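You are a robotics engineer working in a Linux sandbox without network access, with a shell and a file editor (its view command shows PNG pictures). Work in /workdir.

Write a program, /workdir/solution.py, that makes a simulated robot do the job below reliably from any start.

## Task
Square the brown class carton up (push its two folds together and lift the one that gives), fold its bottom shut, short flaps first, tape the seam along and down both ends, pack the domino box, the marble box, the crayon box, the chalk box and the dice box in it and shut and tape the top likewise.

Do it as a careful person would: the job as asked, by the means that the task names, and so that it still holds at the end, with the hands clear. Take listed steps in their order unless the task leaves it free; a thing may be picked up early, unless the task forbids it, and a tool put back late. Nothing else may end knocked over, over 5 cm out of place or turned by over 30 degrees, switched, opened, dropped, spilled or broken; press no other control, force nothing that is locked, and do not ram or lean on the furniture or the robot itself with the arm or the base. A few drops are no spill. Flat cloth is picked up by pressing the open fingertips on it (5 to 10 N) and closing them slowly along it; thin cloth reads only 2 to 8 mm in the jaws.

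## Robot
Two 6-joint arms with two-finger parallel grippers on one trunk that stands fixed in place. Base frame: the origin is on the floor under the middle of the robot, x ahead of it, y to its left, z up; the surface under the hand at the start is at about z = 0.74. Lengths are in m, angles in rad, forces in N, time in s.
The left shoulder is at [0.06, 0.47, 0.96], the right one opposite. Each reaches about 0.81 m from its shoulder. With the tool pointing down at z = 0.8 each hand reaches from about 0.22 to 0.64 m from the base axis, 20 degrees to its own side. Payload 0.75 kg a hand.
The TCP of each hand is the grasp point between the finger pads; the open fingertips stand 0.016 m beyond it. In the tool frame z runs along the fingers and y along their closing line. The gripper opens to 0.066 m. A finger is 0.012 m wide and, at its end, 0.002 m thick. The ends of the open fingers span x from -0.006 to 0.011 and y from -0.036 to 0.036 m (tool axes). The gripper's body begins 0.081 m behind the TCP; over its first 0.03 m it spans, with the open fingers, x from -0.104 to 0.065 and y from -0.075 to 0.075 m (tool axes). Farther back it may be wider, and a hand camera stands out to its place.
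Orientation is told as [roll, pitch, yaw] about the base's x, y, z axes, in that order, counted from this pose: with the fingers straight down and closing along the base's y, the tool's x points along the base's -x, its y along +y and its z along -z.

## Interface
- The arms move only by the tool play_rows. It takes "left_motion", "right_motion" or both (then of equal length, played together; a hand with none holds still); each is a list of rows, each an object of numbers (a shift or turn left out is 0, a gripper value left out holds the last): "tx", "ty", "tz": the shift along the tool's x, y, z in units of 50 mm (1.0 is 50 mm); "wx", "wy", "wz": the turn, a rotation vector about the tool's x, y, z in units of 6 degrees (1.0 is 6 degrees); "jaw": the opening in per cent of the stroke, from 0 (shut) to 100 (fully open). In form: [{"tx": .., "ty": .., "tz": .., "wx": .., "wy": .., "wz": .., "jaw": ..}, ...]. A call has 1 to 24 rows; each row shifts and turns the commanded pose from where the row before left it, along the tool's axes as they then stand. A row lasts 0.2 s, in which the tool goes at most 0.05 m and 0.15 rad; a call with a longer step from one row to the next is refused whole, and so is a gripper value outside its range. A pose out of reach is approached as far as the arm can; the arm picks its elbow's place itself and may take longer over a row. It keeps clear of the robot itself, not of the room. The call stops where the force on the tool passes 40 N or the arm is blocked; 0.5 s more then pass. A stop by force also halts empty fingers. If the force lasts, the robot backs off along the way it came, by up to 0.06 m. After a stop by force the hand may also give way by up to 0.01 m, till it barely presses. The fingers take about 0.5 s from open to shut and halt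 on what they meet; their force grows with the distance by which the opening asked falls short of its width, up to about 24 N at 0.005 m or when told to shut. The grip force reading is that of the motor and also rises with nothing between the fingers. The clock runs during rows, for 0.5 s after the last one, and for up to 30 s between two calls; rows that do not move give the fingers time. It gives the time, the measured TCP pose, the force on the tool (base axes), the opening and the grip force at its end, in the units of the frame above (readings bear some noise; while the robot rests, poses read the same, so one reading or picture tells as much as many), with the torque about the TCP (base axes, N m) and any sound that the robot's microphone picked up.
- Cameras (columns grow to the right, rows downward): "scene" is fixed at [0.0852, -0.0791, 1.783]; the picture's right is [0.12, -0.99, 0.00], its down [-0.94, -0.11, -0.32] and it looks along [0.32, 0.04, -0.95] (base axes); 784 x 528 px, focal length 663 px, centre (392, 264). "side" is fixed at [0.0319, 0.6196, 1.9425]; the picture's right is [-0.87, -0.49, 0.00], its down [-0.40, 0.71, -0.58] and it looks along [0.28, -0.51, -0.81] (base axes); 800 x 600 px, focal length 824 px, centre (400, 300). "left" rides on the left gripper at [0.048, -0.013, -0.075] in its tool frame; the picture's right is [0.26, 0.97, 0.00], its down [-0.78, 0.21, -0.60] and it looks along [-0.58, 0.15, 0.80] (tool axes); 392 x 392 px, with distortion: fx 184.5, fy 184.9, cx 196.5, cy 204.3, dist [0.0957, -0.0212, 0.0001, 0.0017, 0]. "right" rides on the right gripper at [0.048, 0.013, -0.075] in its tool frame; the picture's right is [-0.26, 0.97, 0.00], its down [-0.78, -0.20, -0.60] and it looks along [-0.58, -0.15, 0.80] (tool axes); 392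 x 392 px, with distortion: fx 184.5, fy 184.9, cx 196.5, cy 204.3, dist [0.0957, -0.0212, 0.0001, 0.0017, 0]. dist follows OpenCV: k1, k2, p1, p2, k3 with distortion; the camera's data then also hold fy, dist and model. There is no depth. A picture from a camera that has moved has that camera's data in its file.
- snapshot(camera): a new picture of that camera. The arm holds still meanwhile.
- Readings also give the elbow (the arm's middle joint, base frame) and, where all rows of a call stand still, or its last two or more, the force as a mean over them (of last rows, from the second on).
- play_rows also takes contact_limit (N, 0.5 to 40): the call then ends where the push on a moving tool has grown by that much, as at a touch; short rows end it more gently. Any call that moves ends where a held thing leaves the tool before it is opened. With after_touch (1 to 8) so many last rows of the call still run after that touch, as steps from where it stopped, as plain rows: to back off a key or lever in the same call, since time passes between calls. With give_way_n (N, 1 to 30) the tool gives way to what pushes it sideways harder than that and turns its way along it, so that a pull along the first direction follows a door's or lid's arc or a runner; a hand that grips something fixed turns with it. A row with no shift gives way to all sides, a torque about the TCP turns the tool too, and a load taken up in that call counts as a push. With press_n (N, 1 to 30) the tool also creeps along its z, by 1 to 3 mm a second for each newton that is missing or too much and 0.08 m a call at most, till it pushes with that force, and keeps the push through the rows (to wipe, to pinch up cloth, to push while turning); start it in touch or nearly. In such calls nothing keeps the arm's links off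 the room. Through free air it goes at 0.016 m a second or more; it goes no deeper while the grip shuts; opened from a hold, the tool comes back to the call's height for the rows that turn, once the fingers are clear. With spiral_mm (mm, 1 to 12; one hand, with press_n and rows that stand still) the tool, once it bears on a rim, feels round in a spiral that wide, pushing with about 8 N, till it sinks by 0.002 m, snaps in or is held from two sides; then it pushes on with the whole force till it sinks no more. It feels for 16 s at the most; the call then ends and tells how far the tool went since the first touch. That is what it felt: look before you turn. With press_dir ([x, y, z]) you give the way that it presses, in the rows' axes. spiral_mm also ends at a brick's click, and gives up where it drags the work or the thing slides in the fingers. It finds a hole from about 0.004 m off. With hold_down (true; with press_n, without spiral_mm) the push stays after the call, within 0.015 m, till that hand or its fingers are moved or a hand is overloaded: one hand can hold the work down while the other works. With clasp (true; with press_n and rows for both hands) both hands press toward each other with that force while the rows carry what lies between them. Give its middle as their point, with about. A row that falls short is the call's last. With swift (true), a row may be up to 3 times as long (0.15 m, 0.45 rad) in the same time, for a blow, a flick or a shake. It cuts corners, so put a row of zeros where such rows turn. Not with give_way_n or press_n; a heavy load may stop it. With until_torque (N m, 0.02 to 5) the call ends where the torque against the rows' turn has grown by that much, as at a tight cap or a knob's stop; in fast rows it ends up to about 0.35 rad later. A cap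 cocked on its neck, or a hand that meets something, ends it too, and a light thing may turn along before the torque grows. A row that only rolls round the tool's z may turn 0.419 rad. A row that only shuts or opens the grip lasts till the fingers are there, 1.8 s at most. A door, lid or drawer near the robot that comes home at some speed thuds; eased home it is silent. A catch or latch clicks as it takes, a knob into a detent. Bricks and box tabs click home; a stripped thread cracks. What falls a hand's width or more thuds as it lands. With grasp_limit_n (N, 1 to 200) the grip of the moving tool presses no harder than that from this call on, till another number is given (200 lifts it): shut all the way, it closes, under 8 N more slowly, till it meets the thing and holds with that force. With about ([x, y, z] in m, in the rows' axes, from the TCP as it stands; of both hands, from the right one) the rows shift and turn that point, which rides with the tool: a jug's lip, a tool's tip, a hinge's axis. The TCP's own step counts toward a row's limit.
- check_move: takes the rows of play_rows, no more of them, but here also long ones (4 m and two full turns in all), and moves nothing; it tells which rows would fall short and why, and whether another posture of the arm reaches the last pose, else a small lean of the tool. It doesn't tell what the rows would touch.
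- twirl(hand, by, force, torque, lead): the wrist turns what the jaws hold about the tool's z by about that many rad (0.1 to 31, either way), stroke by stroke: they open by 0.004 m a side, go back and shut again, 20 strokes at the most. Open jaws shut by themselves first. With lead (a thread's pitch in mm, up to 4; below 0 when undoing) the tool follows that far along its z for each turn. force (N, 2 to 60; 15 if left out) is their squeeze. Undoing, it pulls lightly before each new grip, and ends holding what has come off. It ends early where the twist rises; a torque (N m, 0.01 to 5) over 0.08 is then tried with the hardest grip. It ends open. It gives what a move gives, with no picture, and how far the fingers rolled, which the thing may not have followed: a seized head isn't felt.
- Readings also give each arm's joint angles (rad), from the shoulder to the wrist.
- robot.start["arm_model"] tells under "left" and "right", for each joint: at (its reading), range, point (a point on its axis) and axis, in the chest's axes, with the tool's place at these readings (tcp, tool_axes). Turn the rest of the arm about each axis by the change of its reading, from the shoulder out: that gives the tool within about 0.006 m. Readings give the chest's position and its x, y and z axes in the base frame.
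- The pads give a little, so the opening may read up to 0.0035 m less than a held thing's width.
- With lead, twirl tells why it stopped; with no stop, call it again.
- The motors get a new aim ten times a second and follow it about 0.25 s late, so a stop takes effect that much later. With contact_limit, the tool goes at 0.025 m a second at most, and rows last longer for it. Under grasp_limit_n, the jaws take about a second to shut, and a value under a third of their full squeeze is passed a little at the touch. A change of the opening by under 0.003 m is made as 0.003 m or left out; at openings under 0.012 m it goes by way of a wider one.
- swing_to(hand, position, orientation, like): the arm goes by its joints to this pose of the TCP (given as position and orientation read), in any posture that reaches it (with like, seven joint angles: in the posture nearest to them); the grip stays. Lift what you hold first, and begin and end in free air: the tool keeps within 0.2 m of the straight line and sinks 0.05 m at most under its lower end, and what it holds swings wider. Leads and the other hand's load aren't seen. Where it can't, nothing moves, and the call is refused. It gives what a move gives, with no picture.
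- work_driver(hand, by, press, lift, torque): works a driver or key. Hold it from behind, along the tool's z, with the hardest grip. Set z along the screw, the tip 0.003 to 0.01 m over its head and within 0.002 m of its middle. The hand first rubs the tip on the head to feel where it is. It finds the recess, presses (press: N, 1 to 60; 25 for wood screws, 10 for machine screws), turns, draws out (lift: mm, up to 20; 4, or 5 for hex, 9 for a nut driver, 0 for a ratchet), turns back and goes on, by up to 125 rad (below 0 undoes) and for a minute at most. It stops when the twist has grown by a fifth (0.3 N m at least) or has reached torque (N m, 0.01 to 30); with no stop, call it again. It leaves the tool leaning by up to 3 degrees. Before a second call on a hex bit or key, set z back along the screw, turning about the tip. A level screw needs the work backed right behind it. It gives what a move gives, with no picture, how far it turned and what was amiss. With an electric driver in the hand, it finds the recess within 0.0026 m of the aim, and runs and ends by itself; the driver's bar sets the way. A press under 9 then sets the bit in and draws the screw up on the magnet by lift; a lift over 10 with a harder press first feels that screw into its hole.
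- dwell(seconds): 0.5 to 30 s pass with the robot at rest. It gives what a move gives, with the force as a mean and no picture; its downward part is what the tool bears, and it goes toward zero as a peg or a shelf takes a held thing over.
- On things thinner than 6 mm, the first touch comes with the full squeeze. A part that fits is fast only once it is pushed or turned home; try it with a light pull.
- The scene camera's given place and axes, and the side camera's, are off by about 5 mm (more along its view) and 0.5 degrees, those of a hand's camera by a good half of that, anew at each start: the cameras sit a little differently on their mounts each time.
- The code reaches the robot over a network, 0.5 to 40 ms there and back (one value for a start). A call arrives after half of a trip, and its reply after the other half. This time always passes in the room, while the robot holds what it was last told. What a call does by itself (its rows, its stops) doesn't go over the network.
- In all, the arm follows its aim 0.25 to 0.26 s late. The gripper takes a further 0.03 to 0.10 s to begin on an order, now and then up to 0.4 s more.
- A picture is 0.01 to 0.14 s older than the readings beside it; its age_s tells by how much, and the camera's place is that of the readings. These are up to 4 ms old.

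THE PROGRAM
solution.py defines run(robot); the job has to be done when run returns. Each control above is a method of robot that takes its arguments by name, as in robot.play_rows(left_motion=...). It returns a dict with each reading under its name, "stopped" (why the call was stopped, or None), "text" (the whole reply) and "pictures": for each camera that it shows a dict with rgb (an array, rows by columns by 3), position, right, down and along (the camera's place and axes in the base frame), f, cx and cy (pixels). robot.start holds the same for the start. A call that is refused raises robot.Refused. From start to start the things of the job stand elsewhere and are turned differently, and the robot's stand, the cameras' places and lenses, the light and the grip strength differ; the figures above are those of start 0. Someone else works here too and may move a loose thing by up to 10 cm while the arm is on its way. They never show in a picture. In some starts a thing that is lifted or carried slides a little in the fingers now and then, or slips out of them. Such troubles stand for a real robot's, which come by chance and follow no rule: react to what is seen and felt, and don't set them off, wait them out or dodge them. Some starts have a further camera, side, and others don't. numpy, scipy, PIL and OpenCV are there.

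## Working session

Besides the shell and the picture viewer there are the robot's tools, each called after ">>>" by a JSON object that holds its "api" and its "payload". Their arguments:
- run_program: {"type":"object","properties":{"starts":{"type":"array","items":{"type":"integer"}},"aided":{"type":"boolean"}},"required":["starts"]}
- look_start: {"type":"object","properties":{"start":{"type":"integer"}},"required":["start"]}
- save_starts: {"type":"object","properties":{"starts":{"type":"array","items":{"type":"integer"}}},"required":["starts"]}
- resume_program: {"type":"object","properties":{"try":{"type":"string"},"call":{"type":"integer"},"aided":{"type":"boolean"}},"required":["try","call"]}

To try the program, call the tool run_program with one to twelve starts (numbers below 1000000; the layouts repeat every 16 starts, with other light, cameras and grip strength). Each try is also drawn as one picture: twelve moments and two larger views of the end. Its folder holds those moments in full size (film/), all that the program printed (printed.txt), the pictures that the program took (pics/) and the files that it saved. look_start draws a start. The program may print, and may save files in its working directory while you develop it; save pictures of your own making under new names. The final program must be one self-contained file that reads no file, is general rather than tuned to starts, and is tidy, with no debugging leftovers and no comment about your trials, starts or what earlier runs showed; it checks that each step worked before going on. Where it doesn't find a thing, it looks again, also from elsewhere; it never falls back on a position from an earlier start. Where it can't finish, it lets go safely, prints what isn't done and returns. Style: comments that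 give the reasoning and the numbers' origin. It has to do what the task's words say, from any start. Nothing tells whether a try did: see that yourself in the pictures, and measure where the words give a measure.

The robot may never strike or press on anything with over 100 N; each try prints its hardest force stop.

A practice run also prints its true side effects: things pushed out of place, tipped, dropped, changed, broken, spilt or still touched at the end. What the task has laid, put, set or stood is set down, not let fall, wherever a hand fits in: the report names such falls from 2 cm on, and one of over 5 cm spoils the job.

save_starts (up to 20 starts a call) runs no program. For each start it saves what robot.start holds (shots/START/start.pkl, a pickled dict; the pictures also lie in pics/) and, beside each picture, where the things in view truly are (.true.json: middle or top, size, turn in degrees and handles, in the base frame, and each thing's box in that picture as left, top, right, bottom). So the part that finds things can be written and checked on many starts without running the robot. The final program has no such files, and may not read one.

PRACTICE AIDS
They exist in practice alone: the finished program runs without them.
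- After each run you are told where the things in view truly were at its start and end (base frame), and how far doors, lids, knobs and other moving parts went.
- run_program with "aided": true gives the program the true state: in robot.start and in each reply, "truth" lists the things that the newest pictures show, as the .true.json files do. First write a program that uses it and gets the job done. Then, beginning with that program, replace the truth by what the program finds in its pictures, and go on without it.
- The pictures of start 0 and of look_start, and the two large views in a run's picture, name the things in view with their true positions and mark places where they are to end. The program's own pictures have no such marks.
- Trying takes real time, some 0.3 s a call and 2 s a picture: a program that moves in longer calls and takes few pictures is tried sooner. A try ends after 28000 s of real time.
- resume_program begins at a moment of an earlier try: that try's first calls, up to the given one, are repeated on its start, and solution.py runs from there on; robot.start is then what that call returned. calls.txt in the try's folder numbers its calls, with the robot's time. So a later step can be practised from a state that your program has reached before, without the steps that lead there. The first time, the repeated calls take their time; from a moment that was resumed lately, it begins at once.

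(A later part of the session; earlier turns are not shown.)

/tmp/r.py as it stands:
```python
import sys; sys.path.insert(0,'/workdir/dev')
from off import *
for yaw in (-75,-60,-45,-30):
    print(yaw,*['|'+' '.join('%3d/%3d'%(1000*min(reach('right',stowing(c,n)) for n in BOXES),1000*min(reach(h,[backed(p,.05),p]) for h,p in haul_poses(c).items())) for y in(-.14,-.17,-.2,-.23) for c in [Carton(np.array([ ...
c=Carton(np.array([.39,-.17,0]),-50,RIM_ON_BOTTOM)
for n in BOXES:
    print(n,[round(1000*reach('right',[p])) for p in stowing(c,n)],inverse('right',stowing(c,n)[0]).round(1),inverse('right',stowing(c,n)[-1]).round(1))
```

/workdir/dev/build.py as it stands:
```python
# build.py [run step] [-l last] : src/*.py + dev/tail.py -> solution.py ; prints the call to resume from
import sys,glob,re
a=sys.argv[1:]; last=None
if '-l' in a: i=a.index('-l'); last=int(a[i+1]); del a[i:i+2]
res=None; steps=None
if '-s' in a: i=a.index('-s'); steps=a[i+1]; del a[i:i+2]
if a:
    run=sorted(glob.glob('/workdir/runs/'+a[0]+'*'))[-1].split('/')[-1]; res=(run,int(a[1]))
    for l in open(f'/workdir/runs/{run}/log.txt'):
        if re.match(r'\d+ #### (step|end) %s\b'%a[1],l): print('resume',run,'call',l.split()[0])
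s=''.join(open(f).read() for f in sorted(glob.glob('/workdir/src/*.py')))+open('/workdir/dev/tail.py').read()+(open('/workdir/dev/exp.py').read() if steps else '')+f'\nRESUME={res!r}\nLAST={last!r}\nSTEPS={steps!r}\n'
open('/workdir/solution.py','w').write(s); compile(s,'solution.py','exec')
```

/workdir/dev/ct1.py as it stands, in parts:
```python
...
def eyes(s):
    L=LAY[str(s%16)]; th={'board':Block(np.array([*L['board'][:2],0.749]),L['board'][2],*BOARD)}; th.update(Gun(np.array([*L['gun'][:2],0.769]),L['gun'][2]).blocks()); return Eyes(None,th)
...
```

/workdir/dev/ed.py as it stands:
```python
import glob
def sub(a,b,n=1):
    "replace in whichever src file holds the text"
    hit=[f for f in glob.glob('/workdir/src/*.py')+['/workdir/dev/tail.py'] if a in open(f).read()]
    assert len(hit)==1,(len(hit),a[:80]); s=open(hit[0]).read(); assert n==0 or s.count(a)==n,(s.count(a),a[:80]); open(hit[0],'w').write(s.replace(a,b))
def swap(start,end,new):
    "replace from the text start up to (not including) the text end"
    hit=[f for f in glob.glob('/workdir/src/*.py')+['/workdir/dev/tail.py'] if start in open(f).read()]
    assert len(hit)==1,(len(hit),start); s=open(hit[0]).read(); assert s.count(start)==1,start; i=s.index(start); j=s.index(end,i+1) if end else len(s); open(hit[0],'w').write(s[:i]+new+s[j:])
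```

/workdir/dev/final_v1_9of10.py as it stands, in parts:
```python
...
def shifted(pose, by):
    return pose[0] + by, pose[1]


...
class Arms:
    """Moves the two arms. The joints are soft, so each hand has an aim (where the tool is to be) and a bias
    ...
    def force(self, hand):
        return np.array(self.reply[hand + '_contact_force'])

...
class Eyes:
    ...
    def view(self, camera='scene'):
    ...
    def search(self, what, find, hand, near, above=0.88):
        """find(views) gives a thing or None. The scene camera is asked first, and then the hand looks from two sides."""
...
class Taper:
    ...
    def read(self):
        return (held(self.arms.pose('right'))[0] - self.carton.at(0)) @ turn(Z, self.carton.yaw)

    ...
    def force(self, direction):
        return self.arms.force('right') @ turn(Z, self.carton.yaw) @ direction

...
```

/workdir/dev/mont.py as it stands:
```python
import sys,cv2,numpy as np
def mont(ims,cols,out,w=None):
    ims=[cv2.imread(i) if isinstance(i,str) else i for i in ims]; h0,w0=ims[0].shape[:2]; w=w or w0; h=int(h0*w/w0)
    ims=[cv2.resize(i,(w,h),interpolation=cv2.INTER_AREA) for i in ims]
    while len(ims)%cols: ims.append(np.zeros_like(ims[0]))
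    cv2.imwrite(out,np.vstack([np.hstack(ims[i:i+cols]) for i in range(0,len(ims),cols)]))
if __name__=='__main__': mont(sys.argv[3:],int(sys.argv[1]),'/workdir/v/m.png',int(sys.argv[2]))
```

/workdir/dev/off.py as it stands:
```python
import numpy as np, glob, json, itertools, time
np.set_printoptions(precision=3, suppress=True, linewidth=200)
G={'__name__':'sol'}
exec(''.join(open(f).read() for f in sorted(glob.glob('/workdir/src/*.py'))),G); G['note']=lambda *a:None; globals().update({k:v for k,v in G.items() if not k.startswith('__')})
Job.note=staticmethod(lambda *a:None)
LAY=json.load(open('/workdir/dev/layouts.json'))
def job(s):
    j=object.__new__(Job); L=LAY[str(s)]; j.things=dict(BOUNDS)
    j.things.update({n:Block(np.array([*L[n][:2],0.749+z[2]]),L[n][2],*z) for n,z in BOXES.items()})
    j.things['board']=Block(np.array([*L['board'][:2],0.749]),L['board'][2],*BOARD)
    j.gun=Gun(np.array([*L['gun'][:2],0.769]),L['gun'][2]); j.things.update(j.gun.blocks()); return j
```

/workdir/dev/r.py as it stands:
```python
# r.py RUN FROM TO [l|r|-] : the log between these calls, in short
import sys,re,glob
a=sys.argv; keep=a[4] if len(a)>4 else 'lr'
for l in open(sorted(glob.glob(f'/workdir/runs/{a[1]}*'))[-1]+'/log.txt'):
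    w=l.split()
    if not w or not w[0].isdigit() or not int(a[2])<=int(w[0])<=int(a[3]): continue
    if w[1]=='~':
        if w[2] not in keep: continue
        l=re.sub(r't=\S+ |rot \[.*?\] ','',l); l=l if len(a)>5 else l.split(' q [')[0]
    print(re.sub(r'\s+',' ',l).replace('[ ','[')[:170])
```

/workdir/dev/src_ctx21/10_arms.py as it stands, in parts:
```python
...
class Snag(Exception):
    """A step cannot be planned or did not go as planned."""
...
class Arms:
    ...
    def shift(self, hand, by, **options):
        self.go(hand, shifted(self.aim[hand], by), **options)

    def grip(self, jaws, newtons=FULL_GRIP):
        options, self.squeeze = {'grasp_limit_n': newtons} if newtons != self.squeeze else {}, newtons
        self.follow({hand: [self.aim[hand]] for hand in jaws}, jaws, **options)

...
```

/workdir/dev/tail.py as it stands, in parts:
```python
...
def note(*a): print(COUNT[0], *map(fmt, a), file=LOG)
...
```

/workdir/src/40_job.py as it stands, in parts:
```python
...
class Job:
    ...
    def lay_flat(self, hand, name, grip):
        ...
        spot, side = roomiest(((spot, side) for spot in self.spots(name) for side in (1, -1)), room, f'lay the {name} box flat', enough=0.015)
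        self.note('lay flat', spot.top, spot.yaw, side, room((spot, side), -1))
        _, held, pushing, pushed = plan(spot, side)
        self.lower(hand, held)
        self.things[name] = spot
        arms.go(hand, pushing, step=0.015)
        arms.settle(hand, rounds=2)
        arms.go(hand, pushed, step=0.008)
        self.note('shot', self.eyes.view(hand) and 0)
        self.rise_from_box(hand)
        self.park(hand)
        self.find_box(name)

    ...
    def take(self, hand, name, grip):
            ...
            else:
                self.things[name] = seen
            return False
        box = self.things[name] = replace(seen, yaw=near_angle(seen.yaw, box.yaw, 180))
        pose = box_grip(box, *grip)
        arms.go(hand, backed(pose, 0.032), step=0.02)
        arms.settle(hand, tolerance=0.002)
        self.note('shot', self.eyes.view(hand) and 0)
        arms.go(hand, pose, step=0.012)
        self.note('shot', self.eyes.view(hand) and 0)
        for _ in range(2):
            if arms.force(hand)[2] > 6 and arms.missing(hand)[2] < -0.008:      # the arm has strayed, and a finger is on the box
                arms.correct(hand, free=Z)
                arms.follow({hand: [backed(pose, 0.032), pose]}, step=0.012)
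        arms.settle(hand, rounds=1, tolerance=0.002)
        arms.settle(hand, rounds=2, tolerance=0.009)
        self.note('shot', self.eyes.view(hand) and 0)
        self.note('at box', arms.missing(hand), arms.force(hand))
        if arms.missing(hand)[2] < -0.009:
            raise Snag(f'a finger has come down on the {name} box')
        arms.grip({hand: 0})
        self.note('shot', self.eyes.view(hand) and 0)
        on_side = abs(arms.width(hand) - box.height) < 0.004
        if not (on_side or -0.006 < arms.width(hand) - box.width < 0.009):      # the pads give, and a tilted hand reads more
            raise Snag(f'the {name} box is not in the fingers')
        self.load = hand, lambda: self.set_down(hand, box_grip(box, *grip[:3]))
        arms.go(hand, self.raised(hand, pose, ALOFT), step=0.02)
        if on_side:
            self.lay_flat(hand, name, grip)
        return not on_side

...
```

>>> {"api": "resume_program", "payload": {"try": "135_start87", "call": 600}}

```text
start 87: the program crashed; ended at 1045 s after 0 calls; force stops 0; side effects: none; picture: runs/137_start87/film.png
truly, at the start (base frame, m): brown class carton middle [0.358, -0.093, 0.742], turned -81.0 degrees; domino box middle [0.428, 0.225, 0.767], turned -107.0 degrees; brown class carton inside top [0.314, -0.1, 0.828], turned -81.0 degrees; marble box middle [0.449, 0.358, 0.768], turned -114.0 degrees; crayon box middle [0.608, 0.298, 0.763], turned -112.0 degrees; chalk box middle [0.522, 0.191, 0.762], turned -105.0 degrees; dice box middle [0.527, 0.326, 0.765], turned -108.0 degrees; brown class carton left wall middle [0.353, -0.058, 0.749], turned to 2.0 degrees (shut 90.0, open 0.0); brown class carton front top flap middle [0.451, -0.079, 0.742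], turned to 0.0 degrees (shut 90.0, open 0.0); brown class carton left top flap middle [0.442, -0.045, 0.749], turned to 0.0 degrees (shut 90.0, open 0.0); brown class carton back wall middle [0.384, -0.261, 0.752], turned to 178.0 degrees (shut 90.0, open 0.0); brown class carton front bottom flap middle [0.265, -0.107, 0.742], turned to 0.0 degrees (shut 90.0, open 0.0); brown class carton back top flap middle [0.476, -0.247, 0.752], turned to 0.0 degrees (shut 90.0, open 0.0); brown class carton left bottom flap middle [0.264, -0.072, 0.749], turned to 0.0 degrees (shut 90.0, open 0.0); goods board middle [0.506, 0.263, 0.744], turned 160.0 degrees; brown class carton back bottom flap middle [0.291, -0.275, 0.752], turned to 0.0 degrees (shut 90.0, open 0.0)
truly, at the end (base frame, m): brown class carton middle [0.299, -0.227, 0.792], turned 133.0 degrees; domino box middle [0.303, -0.161, 0.765], turned -50.0 degrees; brown class carton inside top [0.362, -0.168, 0.748], turned 133.0 degrees; marble box middle [0.346, -0.085, 0.766], turned -48.0 degrees; crayon box middle [0.608, 0.298, 0.763], turned -112.0 degrees; chalk box middle [0.522, 0.191, 0.762], turned -105.0 degrees; dice box middle [0.527, 0.326, 0.765], turned -108.0 degrees
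truly, parts that move: brown class carton left wall turns from 90 (shut) to 0 (open) degrees: 2 at the start, 2 to 2 on the way, 2 at the end; brown class carton front top flap turns from 90 (shut) to 0 (open) degrees: 0 at the start, 0 to 0 on the way, 0 at the end; brown class carton left top flap turns from 90 (shut) to 0 (open) degrees: 0 at the start, 0 to 0 on the way, 0 at the end; brown class carton back wall turns from 90 (shut) to 0 (open) degrees: 178 at the start, 178 to 178 on the way, 178 at the end; brown class carton front bottom flap turns from 90 (shut) to 0 (open) degrees: 0 at the start, 0 to 0 on the way, 0 at the end; brown class carton back top flap turns from 90 (shut) to 0 (open) degrees: 0 at the start, 0 to 0 on the way, 0 at the end; brown class carton left bottom flap turns from 90 (shut) to 0 (open) degrees: 0 at the start, 0 to 0 on the way, 0 at the end; brown class carton back bottom flap turns from 90 (shut) to 0 (open) degrees: 0 at the start, 0 to 0 on the way, 0 at the end
Traceback (most recent call last):
  File "solution.py", line 2693, in run
    P(open('state/%d.pkl' % i, 'wb')).dump(state()); note('#### step', i, step[0], 't=%.0f' % job.arms.reply['time_s']); t0 = time.process_time()
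    ~~~~~~~~~~~~~~~~~~~~~~~~~~~~~~~~~~~~~~^^^^^^^^^
AttributeError: Can't get local object 'stray.<locals>.go'
```

```bash
cd /workdir; R=$(ls -d runs/137*); python3 dev/r.py 137 600 700 l | cut -c1-130 | head -64; python3 dev/mont.py 4 392 $(ls $R/shots/*left.jpg | head -8)
```

```text
600 #### step 0 stray(j) t=1045 ls: cannot access 'runs/137_start87/shots/*left.jpg': No such file or directory
Traceback (most recent call last):
  File "/workdir/dev/mont.py", line 7, in <module>
    if __name__=='__main__': mont(sys.argv[3:],int(sys.argv[1]),'/workdir/v/m.png',int(sys.argv[2]))
                             ~~~~^^^^^^^^^^^^^^^^^^^^^^^^^^^^^^^^^^^^^^^^^^^^^^^^^^^^^^^^^^^^^^^^^^^
  File "/workdir/dev/mont.py", line 3, in mont
    ims=[cv2.imread(i) if isinstance(i,str) else i for i in ims]; h0,w0=ims[0].shape[:2]; w=w or w0; h=int(h0*w/w0)
                                                                        ~~~^^^
IndexError: list index out of range
```

View /workdir/v/m.png

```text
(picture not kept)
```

```bash
cd /workdir && cat > dev/exp.py <<'E'


def stray(j, off=(0.003, -0.011, 0.009)):
    "the first descent onto a box strays as it did in the failed grip"
    go0 = Arms.go; done = []
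    def go(self, hand, pose, **k):
        if k.get('step') == 0.012 and not done and hand == 'left':
            done.append(1); go0(self, hand, shifted(pose, np.array(off)), **k); note('strayed', j.arms.force(hand)); j.eyes.view(hand)
            return go0(self, hand, pose, step=0.01)
        return go0(self, hand, pose, **k)
    Arms.go = go
E
python3 dev/build.py 135_start87 10 -s "stray(j);j.persist('pack',lambda:j.pack('crayon'))"
```

```text
resume 135_start87 call 600
```

>>> {"api": "resume_program", "payload": {"try": "135_start87", "call": 600}}

```text
start 87: the program ran to its end; ended at 1126 s after 60 calls; force stops 0; side effects: none; picture: runs/138_start87/film.png
truly, at the start (base frame, m): brown class carton middle [0.358, -0.093, 0.742], turned -81.0 degrees; domino box middle [0.428, 0.225, 0.767], turned -107.0 degrees; brown class carton inside top [0.314, -0.1, 0.828], turned -81.0 degrees; marble box middle [0.449, 0.358, 0.768], turned -114.0 degrees; crayon box middle [0.608, 0.298, 0.763], turned -112.0 degrees; chalk box middle [0.522, 0.191, 0.762], turned -105.0 degrees; dice box middle [0.527, 0.326, 0.765], turned -108.0 degrees; brown class carton left wall middle [0.353, -0.058, 0.749], turned to 2.0 degrees (shut 90.0, open 0.0); brown class carton front top flap middle [0.451, -0.079, 0.742], turned to 0.0 degrees (shut 90.0, open 0.0); brown class carton left top flap middle [0.442, -0.045, 0.749], turned to 0.0 degrees (shut 90.0, open 0.0); brown class carton back wall middle [0.384, -0.261, 0.752], turned to 178.0 degrees (shut 90.0, open 0.0); brown class carton front bottom flap middle [0.265, -0.107, 0.742], turned to 0.0 degrees (shut 90.0, open 0.0); brown class carton back top flap middle [0.476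, -0.247, 0.752], turned to 0.0 degrees (shut 90.0, open 0.0); brown class carton left bottom flap middle [0.264, -0.072, 0.749], turned to 0.0 degrees (shut 90.0, open 0.0); goods board middle [0.506, 0.263, 0.744], turned 160.0 degrees; brown class carton back bottom flap middle [0.291, -0.275, 0.752], turned to 0.0 degrees (shut 90.0, open 0.0)
truly, at the end (base frame, m): brown class carton middle [0.299, -0.227, 0.793], turned 133.0 degrees; domino box middle [0.303, -0.161, 0.765], turned -50.0 degrees; brown class carton inside top [0.362, -0.168, 0.748], turned 133.0 degrees; marble box middle [0.346, -0.085, 0.766], turned -48.0 degrees; crayon box middle [0.433, -0.181, 0.761], turned -48.0 degrees; chalk box middle [0.522, 0.191, 0.762], turned -105.0 degrees; dice box middle [0.527, 0.326, 0.765], turned -108.0 degrees
truly, parts that move: brown class carton left wall turns from 90 (shut) to 0 (open) degrees: 2 at the start, 2 to 89.8 on the way, 89.8 at the end; brown class carton front top flap turns from 90 (shut) to 0 (open) degrees: 0 at the start, -8.4 to 0 on the way, -8.4 at the end; brown class carton left top flap turns from 90 (shut) to 0 (open) degrees: 0 at the start, -0.5 to 0 on the way, -0.5 at the end; brown class carton back wall turns from 90 (shut) to 0 (open) degrees: 178 at the start, 90.2 to 178 on the way, 90.2 at the end; brown class carton front bottom flap turns from 90 (shut) to 0 (open) degrees: 0 at the start, 0 to 90 on the way, 90 at the end; brown class carton back top flap turns from 90 (shut) to 0 (open) degrees: 0 at the start, -12.5 to 0 on the way, -12.5 at the end; brown class carton left bottom flap turns from 90 (shut) to 0 (open) degrees: 0 at the start, 0 to 89.8 on the way, 89.8 at the end; brown class carton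 back bottom flap turns from 90 (shut) to 0 (open) degrees: 0 at the start, 0 to 89.9 on the way, 89.9 at the end
```

```bash
cd /workdir; R=$(ls -d runs/138*); python3 dev/r.py 138 600 700 l | cut -c1-130 | head -64; python3 dev/mont.py 4 392 $(ls $R/shots/*left.jpg | head -8)
```

```text
600 #### step 0 stray(j) t=1045 
600 #### step 1 j.persist('pack',lambda:j.pack('crayon')) t=1045 
600 bench C(0.370,-0.162 y-47.0 c90 L0 R0 N0 F0) 0.025 
600 room 0.025 0.008 
601 box chalk [0.529 0.202 76. ] 0.370 
601 box dice [0.534 0.339 74. ] 0.372 
601 box crayon [0.617 0.312 68. ] 0.442 
601 hand over crayon (-1 15 -1 8) [0.32 0.1 0.768] 40 0.021 
603 ~ l at [0.59 0.297 0.915] miss [7 -1 5] bias [0 0 0] F [-4 1 0] w 0.0660
604 ~ l at [0.594 0.296 0.84 ] miss [4 -1 0] bias [0 0 0] F [1 0 0] w 0.0660
605 ~ l at [0.593 0.297 0.836] miss [4 -1 4] bias [3 -1 0] F [-2 1 1] w 0.0660
606 ~ l at [0.596 0.296 0.837] miss [2 0 3] bias [6 -2 3] F [-2 1 1] w 0.0660
607 box crayon [0.611 0.309 68.5 ] 0.443 
608 ~ l at [0.602 0.299 0.806] miss [-2 1 -2] bias [6 -2 3] F [0 -1 1] w 0.0660
609 ~ l at [0.601 0.298 0.804] miss [-1 1 0] bias [5 -1 2] F [0 0 1] w 0.0660
610 shot 0 
611 ~ l at [0.606 0.296 0.779] miss [4 -1 4] bias [5 -1 2] F [-3 1 0] w 0.0660
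611 strayed [-2.6 1.2 0.4] 
613 ~ l at [0.606 0.3 0.772] miss [1 6 2] bias [5 -1 2] F [2 -3 8] w 0.0660
614 shot 0 
615 ~ l at [0.607 0.3 0.773] miss [0 6 1] bias [5 4 3] F [3 -3 7] w 0.0656
616 shot 0 
616 at box [0. 0.006 0.001] [2.6 -3.3 6.9] 
617 ~ l at [0.607 0.303 0.773] miss [0 3 1] bias [5 4 3] F [-1 -1 4] w 0.0561
618 shot 0 
619 ~ l at [0.606 0.312 0.903] miss [1 -6 20] bias [5 4 3] F [0 0 -2] w 0.0561
621 ~ l at [0.321 0.104 0.9 ] miss [2 -1 15] bias [0 0 0] F [2 -2 -2] w 0.0561
622 ~ l at [0.321 0.103 0.783] miss [2 -1 1] bias [0 0 0] F [0 0 0] w 0.0561
623 ~ l at [0.32 0.103 0.764] miss [3 0 -3] bias [0 0 0] F [-1 2 8] w 0.0554
624 ~ l at [0.321 0.102 0.764] miss [0 0 0] bias [0 0 0] F [0 1 7] w 0.0551
625 ~ l at [0.319 0.103 0.762] miss [1 -1 2] bias [0 0 0] F [0 0 1] w 0.0660
626 ~ l at [0.323 0.114 0.796] miss [7 -3 16] bias [0 0 0] F [1 -1 -1] w 0.0660
627 ~ l at [0.324 0.113 0.876] miss [6 -2 16] bias [0 0 0] F [1 0 -1] w 0.0660
628 ~ l at [0.219 0.547 1.12 ] miss [1 3 0] bias [0 0 0] F [0 0 0] w 0.0660
634 box crayon [0.314 0.102 41.5 ] 0.431 
637 shot 0 
639 shot 0 
641 shot 0 
641 at box [-0.001 -0.001 -0.001] [-1.3 -4.6 0.6] 
643 shot 0 
649 stow [0.002 -0.001 -0.013] [-0.1 -0.4 -0.7] 
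650 stow [-0.001 -0. -0.002] [0.5 0.3 0.8] 
651 stow [-0. -0.001 -0.001] [-0.4 -0.1 0.2] 
652 stow [-0.002 0.001 -0.001] [0.1 1.9 -0.6] 
657 box crayon [0.44 -0.175 132. ] 0.467 
657 packed [0.001 -0.003 0. ] 
659 ~ l at [0.216 0.547 1.119] miss [4 3 1] bias [0 0 0] F [0 0 0] w 0.0660
660 fit C(0.368,-0.161 y-46.6 c90 L0 R-3 N-10 F-13) 0.725 0.040 
660 #### end 2 
```

View /workdir/v/m.png

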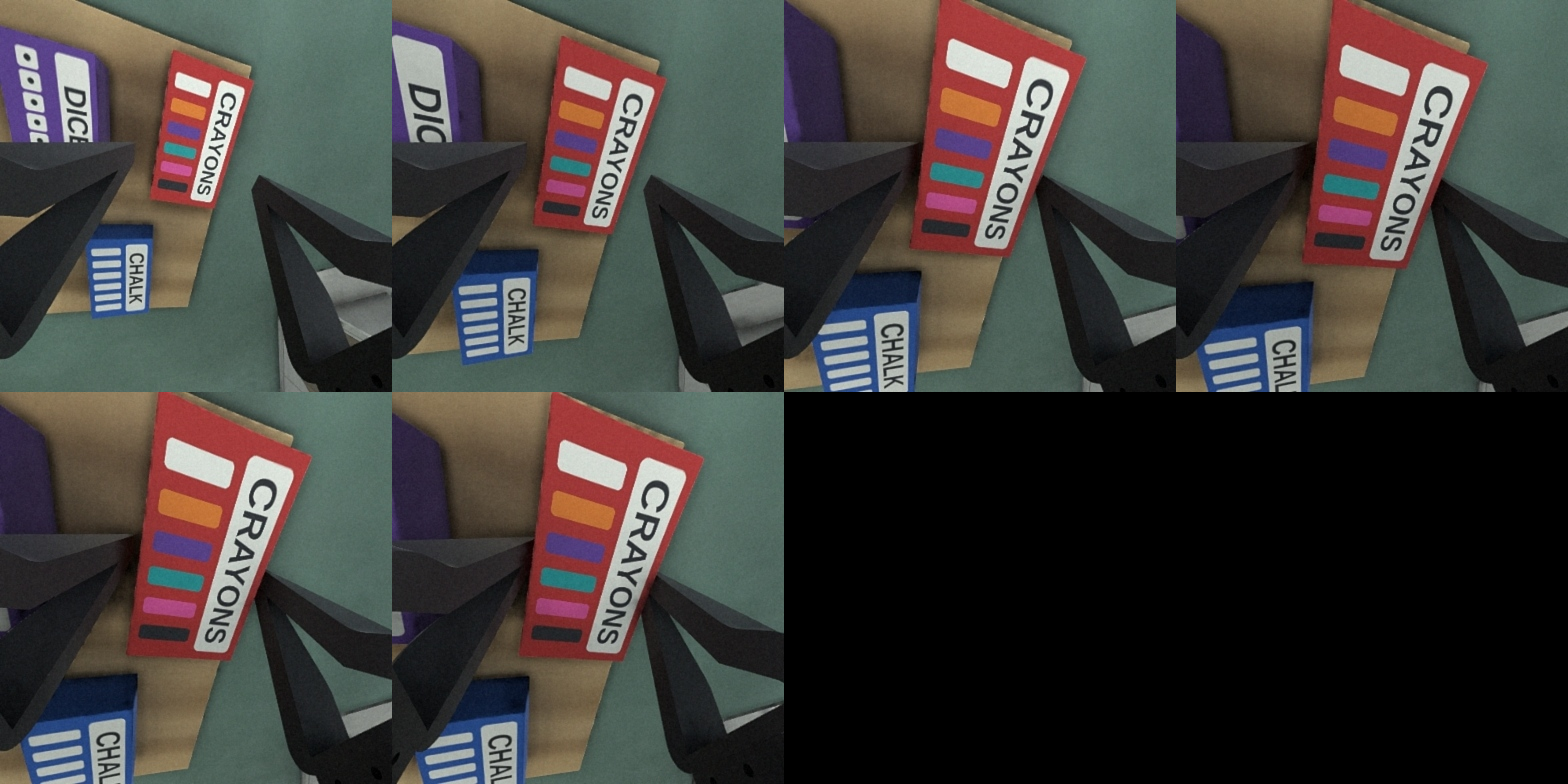

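```bash
cd /workdir && python3 - <<'E'
exec(open('/workdir/dev/ed.py').read())
sub('''        self.note('shot', self.eyes.view(hand) and 0)
        arms.go(hand, pose, step=0.012)
        self.note('shot', self.eyes.view(hand) and 0)
''','''        arms.go(hand, pose, step=0.012)
''')
sub("        self.note('shot', self.eyes.view(hand) and 0)\n        self.note('at box'", "        self.note('at box'")
sub("        self.note('shot', self.eyes.view(hand) and 0)\n        on_side", "        on_side")
E
python3 dev/build.py 135_start87 10 -l 11; sed -n 614,619p runs/135_start87/calls.txt
```

```text
resume 135_start87 call 600
614 1062.4 s play_rows
615 1064.5 s play_rows
616 1069.8 s play_rows
617 1069.8 s snapshot
618 1076.9 s play_rows
619 1078.2 s play_rows
```

>>> {"api": "resume_program", "payload": {"try": "135_start87", "call": 616}}

```text
start 87: the program ran to its end; ended at 1188 s after 75 calls; force stops 0; side effects: none; picture: runs/139_start87/film.png
truly, at the start (base frame, m): brown class carton middle [0.358, -0.093, 0.742], turned -81.0 degrees; domino box middle [0.428, 0.225, 0.767], turned -107.0 degrees; brown class carton inside top [0.314, -0.1, 0.828], turned -81.0 degrees; marble box middle [0.449, 0.358, 0.768], turned -114.0 degrees; crayon box middle [0.608, 0.298, 0.763], turned -112.0 degrees; chalk box middle [0.522, 0.191, 0.762], turned -105.0 degrees; dice box middle [0.527, 0.326, 0.765], turned -108.0 degrees; brown class carton left wall middle [0.353, -0.058, 0.749], turned to 2.0 degrees (shut 90.0, open 0.0); brown class carton front top flap middle [0.451, -0.079, 0.742], turned to 0.0 degrees (shut 90.0, open 0.0); brown class carton left top flap middle [0.442, -0.045, 0.749], turned to 0.0 degrees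 (shut 90.0, open 0.0); brown class carton back wall middle [0.384, -0.261, 0.752], turned to 178.0 degrees (shut 90.0, open 0.0); brown class carton front bottom flap middle [0.265, -0.107, 0.742], turned to 0.0 degrees (shut 90.0, open 0.0); brown class carton back top flap middle [0.476, -0.247, 0.752], turned to 0.0 degrees (shut 90.0, open 0.0); brown class carton left bottom flap middle [0.264, -0.072, 0.749], turned to 0.0 degrees (shut 90.0, open 0.0); goods board middle [0.506, 0.263, 0.744], turned 160.0 degrees; brown class carton back bottom flap middle [0.291, -0.275, 0.752], turned to 0.0 degrees (shut 90.0, open 0.0)
truly, at the end (base frame, m): brown class carton middle [0.299, -0.227, 0.793], turned 133.0 degrees; domino box middle [0.303, -0.161, 0.765], turned -50.0 degrees; brown class carton inside top [0.362, -0.168, 0.748], turned 133.0 degrees; marble box middle [0.346, -0.085, 0.766], turned -48.0 degrees; crayon box middle [0.432, -0.181, 0.761], turned -47.0 degrees; chalk box middle [0.526, 0.191, 0.762], turned -106.0 degrees; dice box middle [0.532, 0.326, 0.765], turned -109.0 degrees
truly, parts that move: brown class carton left wall turns from 90 (shut) to 0 (open) degrees: 2 at the start, 2 to 89.8 on the way, 89.8 at the end; brown class carton front top flap turns from 90 (shut) to 0 (open) degrees: 0 at the start, -8.4 to 0 on the way, -8.4 at the end; brown class carton left top flap turns from 90 (shut) to 0 (open) degrees: 0 at the start, -0.5 to 0 on the way, -0.5 at the end; brown class carton back wall turns from 90 (shut) to 0 (open) degrees: 178 at the start, 90.2 to 178 on the way, 90.2 at the end; brown class carton front bottom flap turns from 90 (shut) to 0 (open) degrees: 0 at the start, 0 to 90 on the way, 90 at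 the end; brown class carton back top flap turns from 90 (shut) to 0 (open) degrees: 0 at the start, -12.5 to 0 on the way, -12.5 at the end; brown class carton left bottom flap turns from 90 (shut) to 0 (open) degrees: 0 at the start, 0 to 89.8 on the way, 89.8 at the end; brown class carton back bottom flap turns from 90 (shut) to 0 (open) degrees: 0 at the start, 0 to 89.9 on the way, 89.9 at the end
```

```bash
cd /workdir; R=$(ls -d runs/139*); python3 dev/r.py 139 600 720 l | cut -c1-130 | head -70; python3 dev/mont.py 4 392 $(ls $R/shots/*left.jpg $R/shots/*right.jpg | head -8)
```

```text
600 #### step 10 pack the crayon box t=1070 
600 bench C(0.370,-0.162 y-47.0 c90 L0 R0 N0 F0) 0.025 
600 room 0.025 0.008 
601 box chalk [0.533 0.203 74. ] 0.366 
601 box dice [0.539 0.339 72. ] 0.374 
601 box crayon [0.615 0.327 46.5 ] 0.636 
601 hand over crayon (-1 25 -1 -8) [0.32 0.1 0.768] 40 0.021 
603 ~ l at [0.591 0.295 0.91 ] miss [7 -1 5] bias [0 0 0] F [-2 2 0] w 0.0660
604 ~ l at [0.592 0.294 0.832] miss [5 0 3] bias [0 0 0] F [0 -1 2] w 0.0660
605 ~ l at [0.594 0.294 0.831] miss [4 -1 4] bias [4 0 2] F [-4 2 1] w 0.0660
606 ~ l at [0.598 0.293 0.834] miss [0 0 1] bias [7 -1 6] F [-4 2 1] w 0.0660
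607 box crayon [0.606 0.328 51.5 ] 0.586 
608 ~ l at [0.6 0.309 0.805] miss [-2 0 -4] bias [7 -1 6] F [1 0 0] w 0.0660
609 ~ l at [0.599 0.309 0.801] miss [-1 0 0] bias [6 -1 3] F [0 0 0] w 0.0660
610 ~ l at [0.602 0.321 0.772] miss [1 1 0] bias [6 -1 3] F [-4 1 3] w 0.0660
610 at box [0.001 0.001 0. ] [-3.5 0.8 2.6] 
611 ~ l at [0.603 0.32 0.771] miss [1 1 1] bias [6 -1 3] F [-1 -1 4] w 0.0289
612 ~ l at [0.603 0.323 0.898] miss [1 -1 24] bias [6 -1 3] F [2 -1 -2] w 0.0286
612 lay flat [0.31 0.08 0.768] 70 -1 0.024 
614 ~ l at [0.27 0.103 0.901] miss [3 -2 12] bias [0 0 0] F [2 -2 -1] w 0.0286
615 ~ l at [0.272 0.101 0.783] miss [2 -1 1] bias [0 0 0] F [0 0 -1] w 0.0275
616 ~ l at [0.271 0.101 0.762] miss [2 0 -1] bias [0 0 0] F [0 2 4] w 0.0275
617 ~ l at [0.271 0.101 0.76 ] miss [0 0 1] bias [0 0 0] F [1 2 8] w 0.0275
618 ~ l at [0.27 0.101 0.76 ] miss [1 0 1] bias [0 0 0] F [0 -1 -1] w 0.0660
619 ~ l at [0.268 0.104 0.789] miss [6 -3 12] bias [0 0 0] F [0 0 -2] w 0.0660
620 ~ l at [0.27 0.103 0.797] miss [4 -2 4] bias [5 -3 9] F [0 -1 -1] w 0.0660
621 ~ l at [0.272 0.102 0.799] miss [1 -1 1] bias [7 -5 12] F [0 0 -2] w 0.0660
622 ~ l at [0.331 0.078 0.808] miss [-1 2 -8] bias [7 -5 12] F [-2 2 1] w 0.0660
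623 shot 0 
624 ~ l at [0.34 0.096 0.845] miss [-3 4 1] bias [7 -5 12] F [1 -2 -1] w 0.0660
625 ~ l at [0.339 0.097 0.921] miss [-2 3 5] bias [7 -5 12] F [0 0 -2] w 0.0660
626 ~ l at [0.217 0.549 1.119] miss [3 1 1] bias [0 0 0] F [1 0 1] w 0.0660
627 box crayon [0.324 0.094 80. ] 0.381 
627 hand over crayon (1 25 -1 0) [0.31 0.11 0.768] 50 0.021 
628 ~ l at [0.324 0.133 0.902] miss [6 -4 5] bias [0 0 0] F [-1 1 -1] w 0.0660
629 ~ l at [0.327 0.13 0.827] miss [3 -1 0] bias [0 0 0] F [1 0 1] w 0.0660
630 ~ l at [0.326 0.131 0.824] miss [3 -1 3] bias [3 -1 0] F [-2 1 0] w 0.0660
631 ~ l at [0.329 0.131 0.825] miss [1 -1 2] bias [5 -1 2] F [-2 1 0] w 0.0660
632 box crayon [0.322 0.09 80.5 ] 0.439 
633 ~ l at [0.324 0.113 0.791] miss [2 -3 2] bias [5 -1 2] F [-2 2 0] w 0.0660
634 ~ l at [0.327 0.11 0.792] miss [-2 0 1] bias [7 -4 4] F [-2 2 0] w 0.0660
635 ~ l at [0.325 0.109 0.791] miss [0 1 1] bias [5 -4 5] F [-1 0 1] w 0.0660
636 ~ l at [0.322 0.097 0.764] miss [1 0 0] bias [5 -4 5] F [-1 1 2] w 0.0660
636 at box [0.001 -0. -0. ] [-0.7 0.7 1.8] 
637 ~ l at [0.323 0.095 0.764] miss [0 2 -1] bias [5 -4 5] F [0 0 3] w 0.0541
638 ~ l at [0.321 0.096 0.899] miss [2 0 15] bias [5 -4 5] F [0 1 -3] w 0.0541
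639 ~ l at [0.309 0.118 0.907] miss [5 -3 7] bias [0 0 0] F [-2 2 -2] w 0.0541
640 ~ l at [0.31 0.117 0.782] miss [4 -2 1] bias [0 0 0] F [0 0 0] w 0.0541
641 ~ l at [0.31 0.116 0.781] miss [4 -1 3] bias [3 -1 1] F [-2 1 0] w 0.0541
642 ~ l at [0.314 0.116 0.781] miss [0 -1 2] bias [6 -2 3] F [-1 1 -1] w 0.0541
643 ~ l at [0.314 0.116 0.763] miss [0 0 -3] bias [6 -2 3] F [-3 2 8] w 0.0541
644 ~ l at [0.314 0.115 0.763] miss [0 0 0] bias [0 0 3] F [2 -2 6] w 0.0541
645 ~ l at [0.311 0.117 0.761] miss [3 -2 2] bias [0 0 3] F [0 -1 0] w 0.0660
646 ~ l at [0.32 0.134 0.798] miss [7 -2 10] bias [0 0 3] F [2 -1 -2] w 0.0660
647 ~ l at [0.321 0.135 0.878] miss [7 -3 11] bias [0 0 3] F [0 0 -2] w 0.0660
648 ~ l at [0.217 0.548 1.12 ] miss [3 2 0] bias [0 0 0] F [1 1 2] w 0.0660
654 box crayon [0.31 0.114 51. ] 0.436 
657 at box [0. 0.001 0. ] [-1.9 -4.3 0.7] 
664 stow [0. -0. -0.011] [-0.1 0.2 -0.6] 
665 stow [-0.001 -0. -0.001] [0.2 0.5 0.1] 
666 stow [-0.001 0. -0.001] [0. 0.6 0.1] 
667 stow [-0.001 -0. -0.001] [0.4 -1. 0.7] 
672 box crayon [0.44 -0.176 133.5 ] 0.466 
672 packed [0. -0.004 0. ] 
674 ~ l at [0.215 0.548 1.119] miss [5 2 1] bias [0 0 0] F [0 1 0] w 0.0660
675 fit C(0.368,-0.161 y-46.6 c90 L0 R-3 N-10 F-13) 0.726 0.041 
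675 #### end 11 
```

View /workdir/v/m.png

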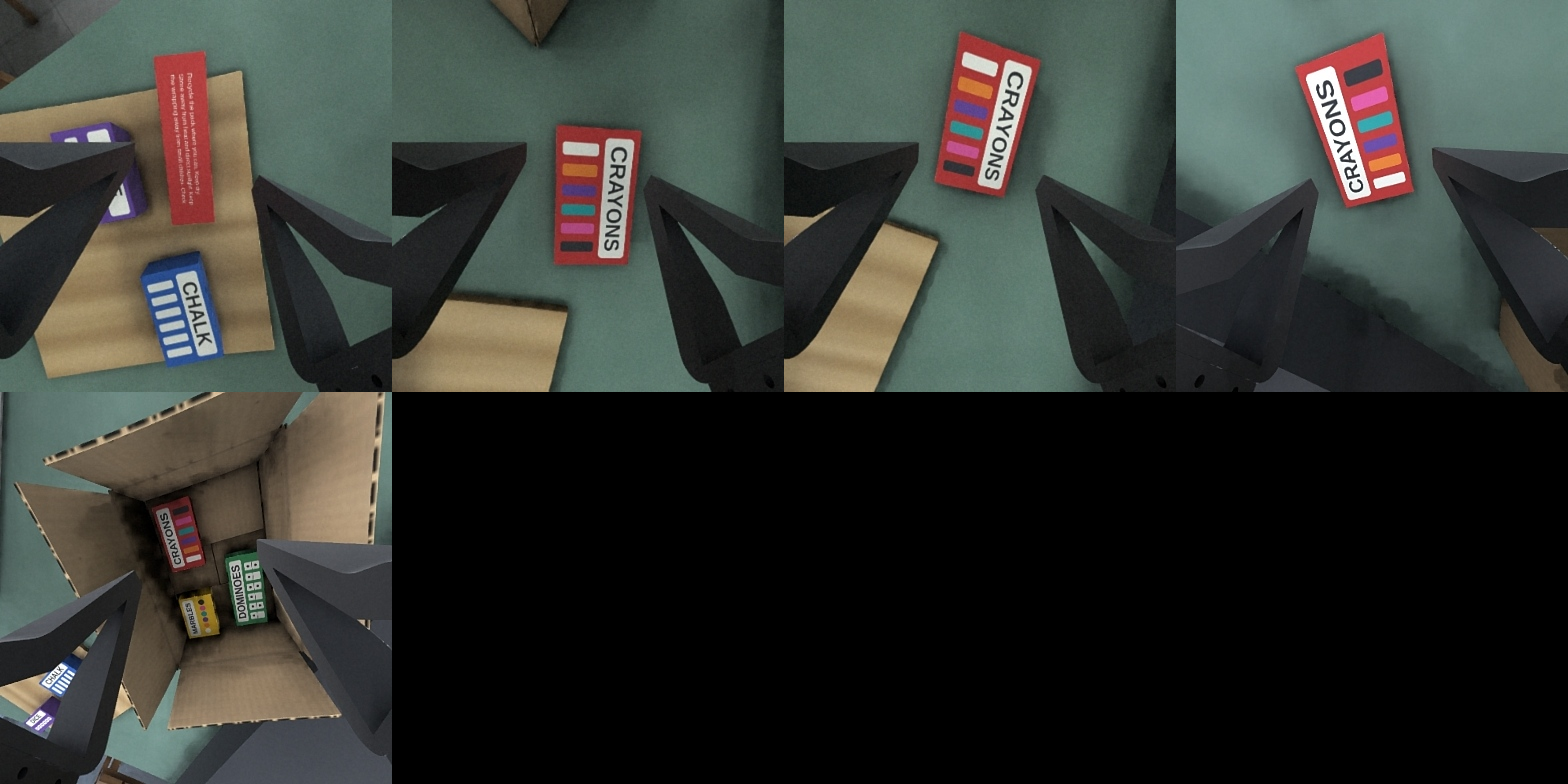

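```bash
cd /workdir && python3 - <<'E'
import glob,re,numpy as np
rows=[]
for f in sorted(glob.glob('/workdir/runs/1[23][0-9]_*/log.txt')):
    L=open(f).read().split('\n')
    for i,l in enumerate(L):
        m=re.search(r'at box \[(.*?)\] \[(.*?)\]',l)
        if m:
            miss=np.array(m[1].split(),float);F=np.array(m[2].split(),float)
            nxt=' '.join(L[i+1:i+6]); w=re.search(r' w (\S+)',L[i+1]) if i+1<len(L) else None
            rows.append((f.split('/')[-2],miss[2],F[2],w[1] if w else '', 'SNAG' in nxt))
F=np.array([r[2] for r in rows]); print(len(rows),np.percentile(F,[5,25,50,75,90,95,99]))
for r in rows:
    if r[2]>5.5: print(r)
E
grep -n "def take_gun" -A23 src/40_job.py; grep -n "def yield_up" -A10 src/10_arms.py
```

```text
393 [-0.3    0.5    0.9    1.3    1.9    4.12   7.864]
('123_start41', np.float64(-0.002), np.float64(8.6), '0.0514', False)
('123_start44', np.float64(-0.002), np.float64(5.6), '0.0430', False)
('127_start47', np.float64(0.002), np.float64(5.7), '0.0514', False)
('127_start51', np.float64(-0.001), np.float64(7.6), '0.0541', False)
('130_start57', np.float64(-0.003), np.float64(9.1), '0.0533', False)
('130_start60', np.float64(-0.003), np.float64(7.8), '0.0514', False)
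('130_start67', np.float64(-0.003), np.float64(11.7), '0.0512', False)
('132_start65', np.float64(-0.004), np.float64(5.8), '0.0531', False)
('132_start75', np.float64(-0.002), np.float64(7.7), '0.0515', False)
('135_start87', np.float64(0.001), np.float64(7.7), '0.0282', True)
('135_start87', np.float64(-0.006), np.float64(7.5), '0.0289', True)
('135_start87', np.float64(-0.014), np.float64(33.4), '', True)
('138_start87', np.float64(0.001), np.float64(6.9), '0.0561', False)
545:    def take_gun(self):
546-        arms = self.arms
547-        arms.travel({'right': self.way_to(self.gun)[0]}, {'right': 90})
548-        self.find_gun([self.eyes.view('right')])
549-        path = self.way_to(self.gun)
550-        arms.travel({'right': path[0]})
551-        arms.follow({'right': path[1:-2]})
552-        arms.correct('right')
553-        arms.go('right', path[-2])
554-        arms.settle('right')
555-        gun, seen = self.gun, self.find_gun([self.eyes.view('right')])
556-        if np.linalg.norm(seen.handle - gun.handle) > 0.02:
557-            raise Snag('the gun has been moved')
558-        path, self.gun = self.way_to(self.gun), None
559-        arms.go('right', path[-1], step=0.015)
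560-        arms.settle('right', rounds=1)
561-        for _ in range(2):
562-            if arms.force('right')[2] > 8:       # the fingertips bear on the table, where they would jam as they shut
563-                arms.shift('right', 0.003 * Z)
564-        self.grip_gun(FULL_GRIP)
565-        self.load = 'right', self.put_gun_back
566-        arms.follow({'right': path[-2::-1]}, step=0.025)
567-
568-    def find_gun(self, views=()):
211:    def yield_up(self, hand):
212-        """Aim at where the tool is: the next move takes the load off it."""
213-        self.aim[hand], self.bias[hand] = self.pose(hand), (np.zeros(3), np.eye(3))
214-
215-    def posture(self, hand, pose, near):
216-        """The joints for the pose with the bias on it, or with as much of the bias as the arm can reach."""
217-        shift, twist = self.bias[hand]
218-        full = pose[0] + shift, twist @ pose[1]
219-        for part in (1, 0.75, 0.5, 0.25, 0):
220-            joints = inverse(hand, between(pose, full, part), near)
221-            if joints is not None:
```

```bash
cd /workdir && python3 - <<'E'
exec(open('/workdir/dev/ed.py').read())
sub('''            raise Snag(f'a finger has come down on the {name} box')
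        arms.grip({hand: 0})
''','''            raise Snag(f'a finger has come down on the {name} box')
        for _ in range(2):
            if arms.force(hand)[2] > 5.5:      # a fingertip that bears on the board would drag it along and roll the box over
                arms.shift(hand, 0.003 * Z)
        arms.grip({hand: 0})
''')
sub("        self.note('shot', self.eyes.view(hand) and 0)\n", "")
E
grep -n "def shift" -A3 src/10_arms.py; python3 dev/build.py 135_start87 10 -s "stray(j);j.persist('pack',lambda:j.pack('crayon'))"
```

```text
74:def shifted(pose, by):
75-    return pose[0] + by, pose[1]
76-
77-
--
263:    def shift(self, hand, by, **options):
264-        self.go(hand, shifted(self.aim[hand], by), **options)
265-
266-    def grip(self, jaws, newtons=FULL_GRIP):
resume 135_start87 call 600
```

>>> {"api": "resume_program", "payload": {"try": "135_start87", "call": 600}}

```text
start 87: the program ran to its end; ended at 1130 s after 57 calls; force stops 0; side effects: none; picture: runs/140_start87/film.png
truly, at the start (base frame, m): brown class carton middle [0.358, -0.093, 0.742], turned -81.0 degrees; domino box middle [0.428, 0.225, 0.767], turned -107.0 degrees; brown class carton inside top [0.314, -0.1, 0.828], turned -81.0 degrees; marble box middle [0.449, 0.358, 0.768], turned -114.0 degrees; crayon box middle [0.608, 0.298, 0.763], turned -112.0 degrees; chalk box middle [0.522, 0.191, 0.762], turned -105.0 degrees; dice box middle [0.527, 0.326, 0.765], turned -108.0 degrees; brown class carton left wall middle [0.353, -0.058, 0.749], turned to 2.0 degrees (shut 90.0, open 0.0); brown class carton front top flap middle [0.451, -0.079, 0.742], turned to 0.0 degrees (shut 90.0, open 0.0); brown class carton left top flap middle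 [0.442, -0.045, 0.749], turned to 0.0 degrees (shut 90.0, open 0.0); brown class carton back wall middle [0.384, -0.261, 0.752], turned to 178.0 degrees (shut 90.0, open 0.0); brown class carton front bottom flap middle [0.265, -0.107, 0.742], turned to 0.0 degrees (shut 90.0, open 0.0); brown class carton back top flap middle [0.476, -0.247, 0.752], turned to 0.0 degrees (shut 90.0, open 0.0); brown class carton left bottom flap middle [0.264, -0.072, 0.749], turned to 0.0 degrees (shut 90.0, open 0.0); goods board middle [0.506, 0.263, 0.744], turned 160.0 degrees; brown class carton back bottom flap middle [0.291, -0.275, 0.752], turned to 0.0 degrees (shut 90.0, open 0.0)
truly, at the end (base frame, m): brown class carton middle [0.299, -0.227, 0.793], turned 133.0 degrees; domino box middle [0.303, -0.161, 0.765], turned -50.0 degrees; brown class carton inside top [0.362, -0.168, 0.748], turned 133.0 degrees; marble box middle [0.346, -0.085, 0.766], turned -48.0 degrees; crayon box middle [0.433, -0.181, 0.761], turned -47.0 degrees; chalk box middle [0.522, 0.191, 0.762], turned -105.0 degrees; dice box middle [0.527, 0.326, 0.765], turned -108.0 degrees
truly, parts that move: brown class carton left wall turns from 90 (shut) to 0 (open) degrees: 2 at the start, 2 to 89.8 on the way, 89.8 at the end; brown class carton front top flap turns from 90 (shut) to 0 (open) degrees: 0 at the start, -8.4 to 0 on the way, -8.4 at the end; brown class carton left top flap turns from 90 (shut) to 0 (open) degrees: 0 at the start, -0.5 to 0 on the way, -0.5 at the end; brown class carton back wall turns from 90 (shut) to 0 (open) degrees: 178 at the start, 90.2 to 178 on the way, 90.2 at the end; brown class carton front bottom flap turns from 90 (shut) to 0 (open) degrees: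 0 at the start, 0 to 90 on the way, 90 at the end; brown class carton back top flap turns from 90 (shut) to 0 (open) degrees: 0 at the start, -12.5 to 0 on the way, -12.5 at the end; brown class carton left bottom flap turns from 90 (shut) to 0 (open) degrees: 0 at the start, 0 to 89.8 on the way, 89.8 at the end; brown class carton back bottom flap turns from 90 (shut) to 0 (open) degrees: 0 at the start, 0 to 89.9 on the way, 89.9 at the end
```

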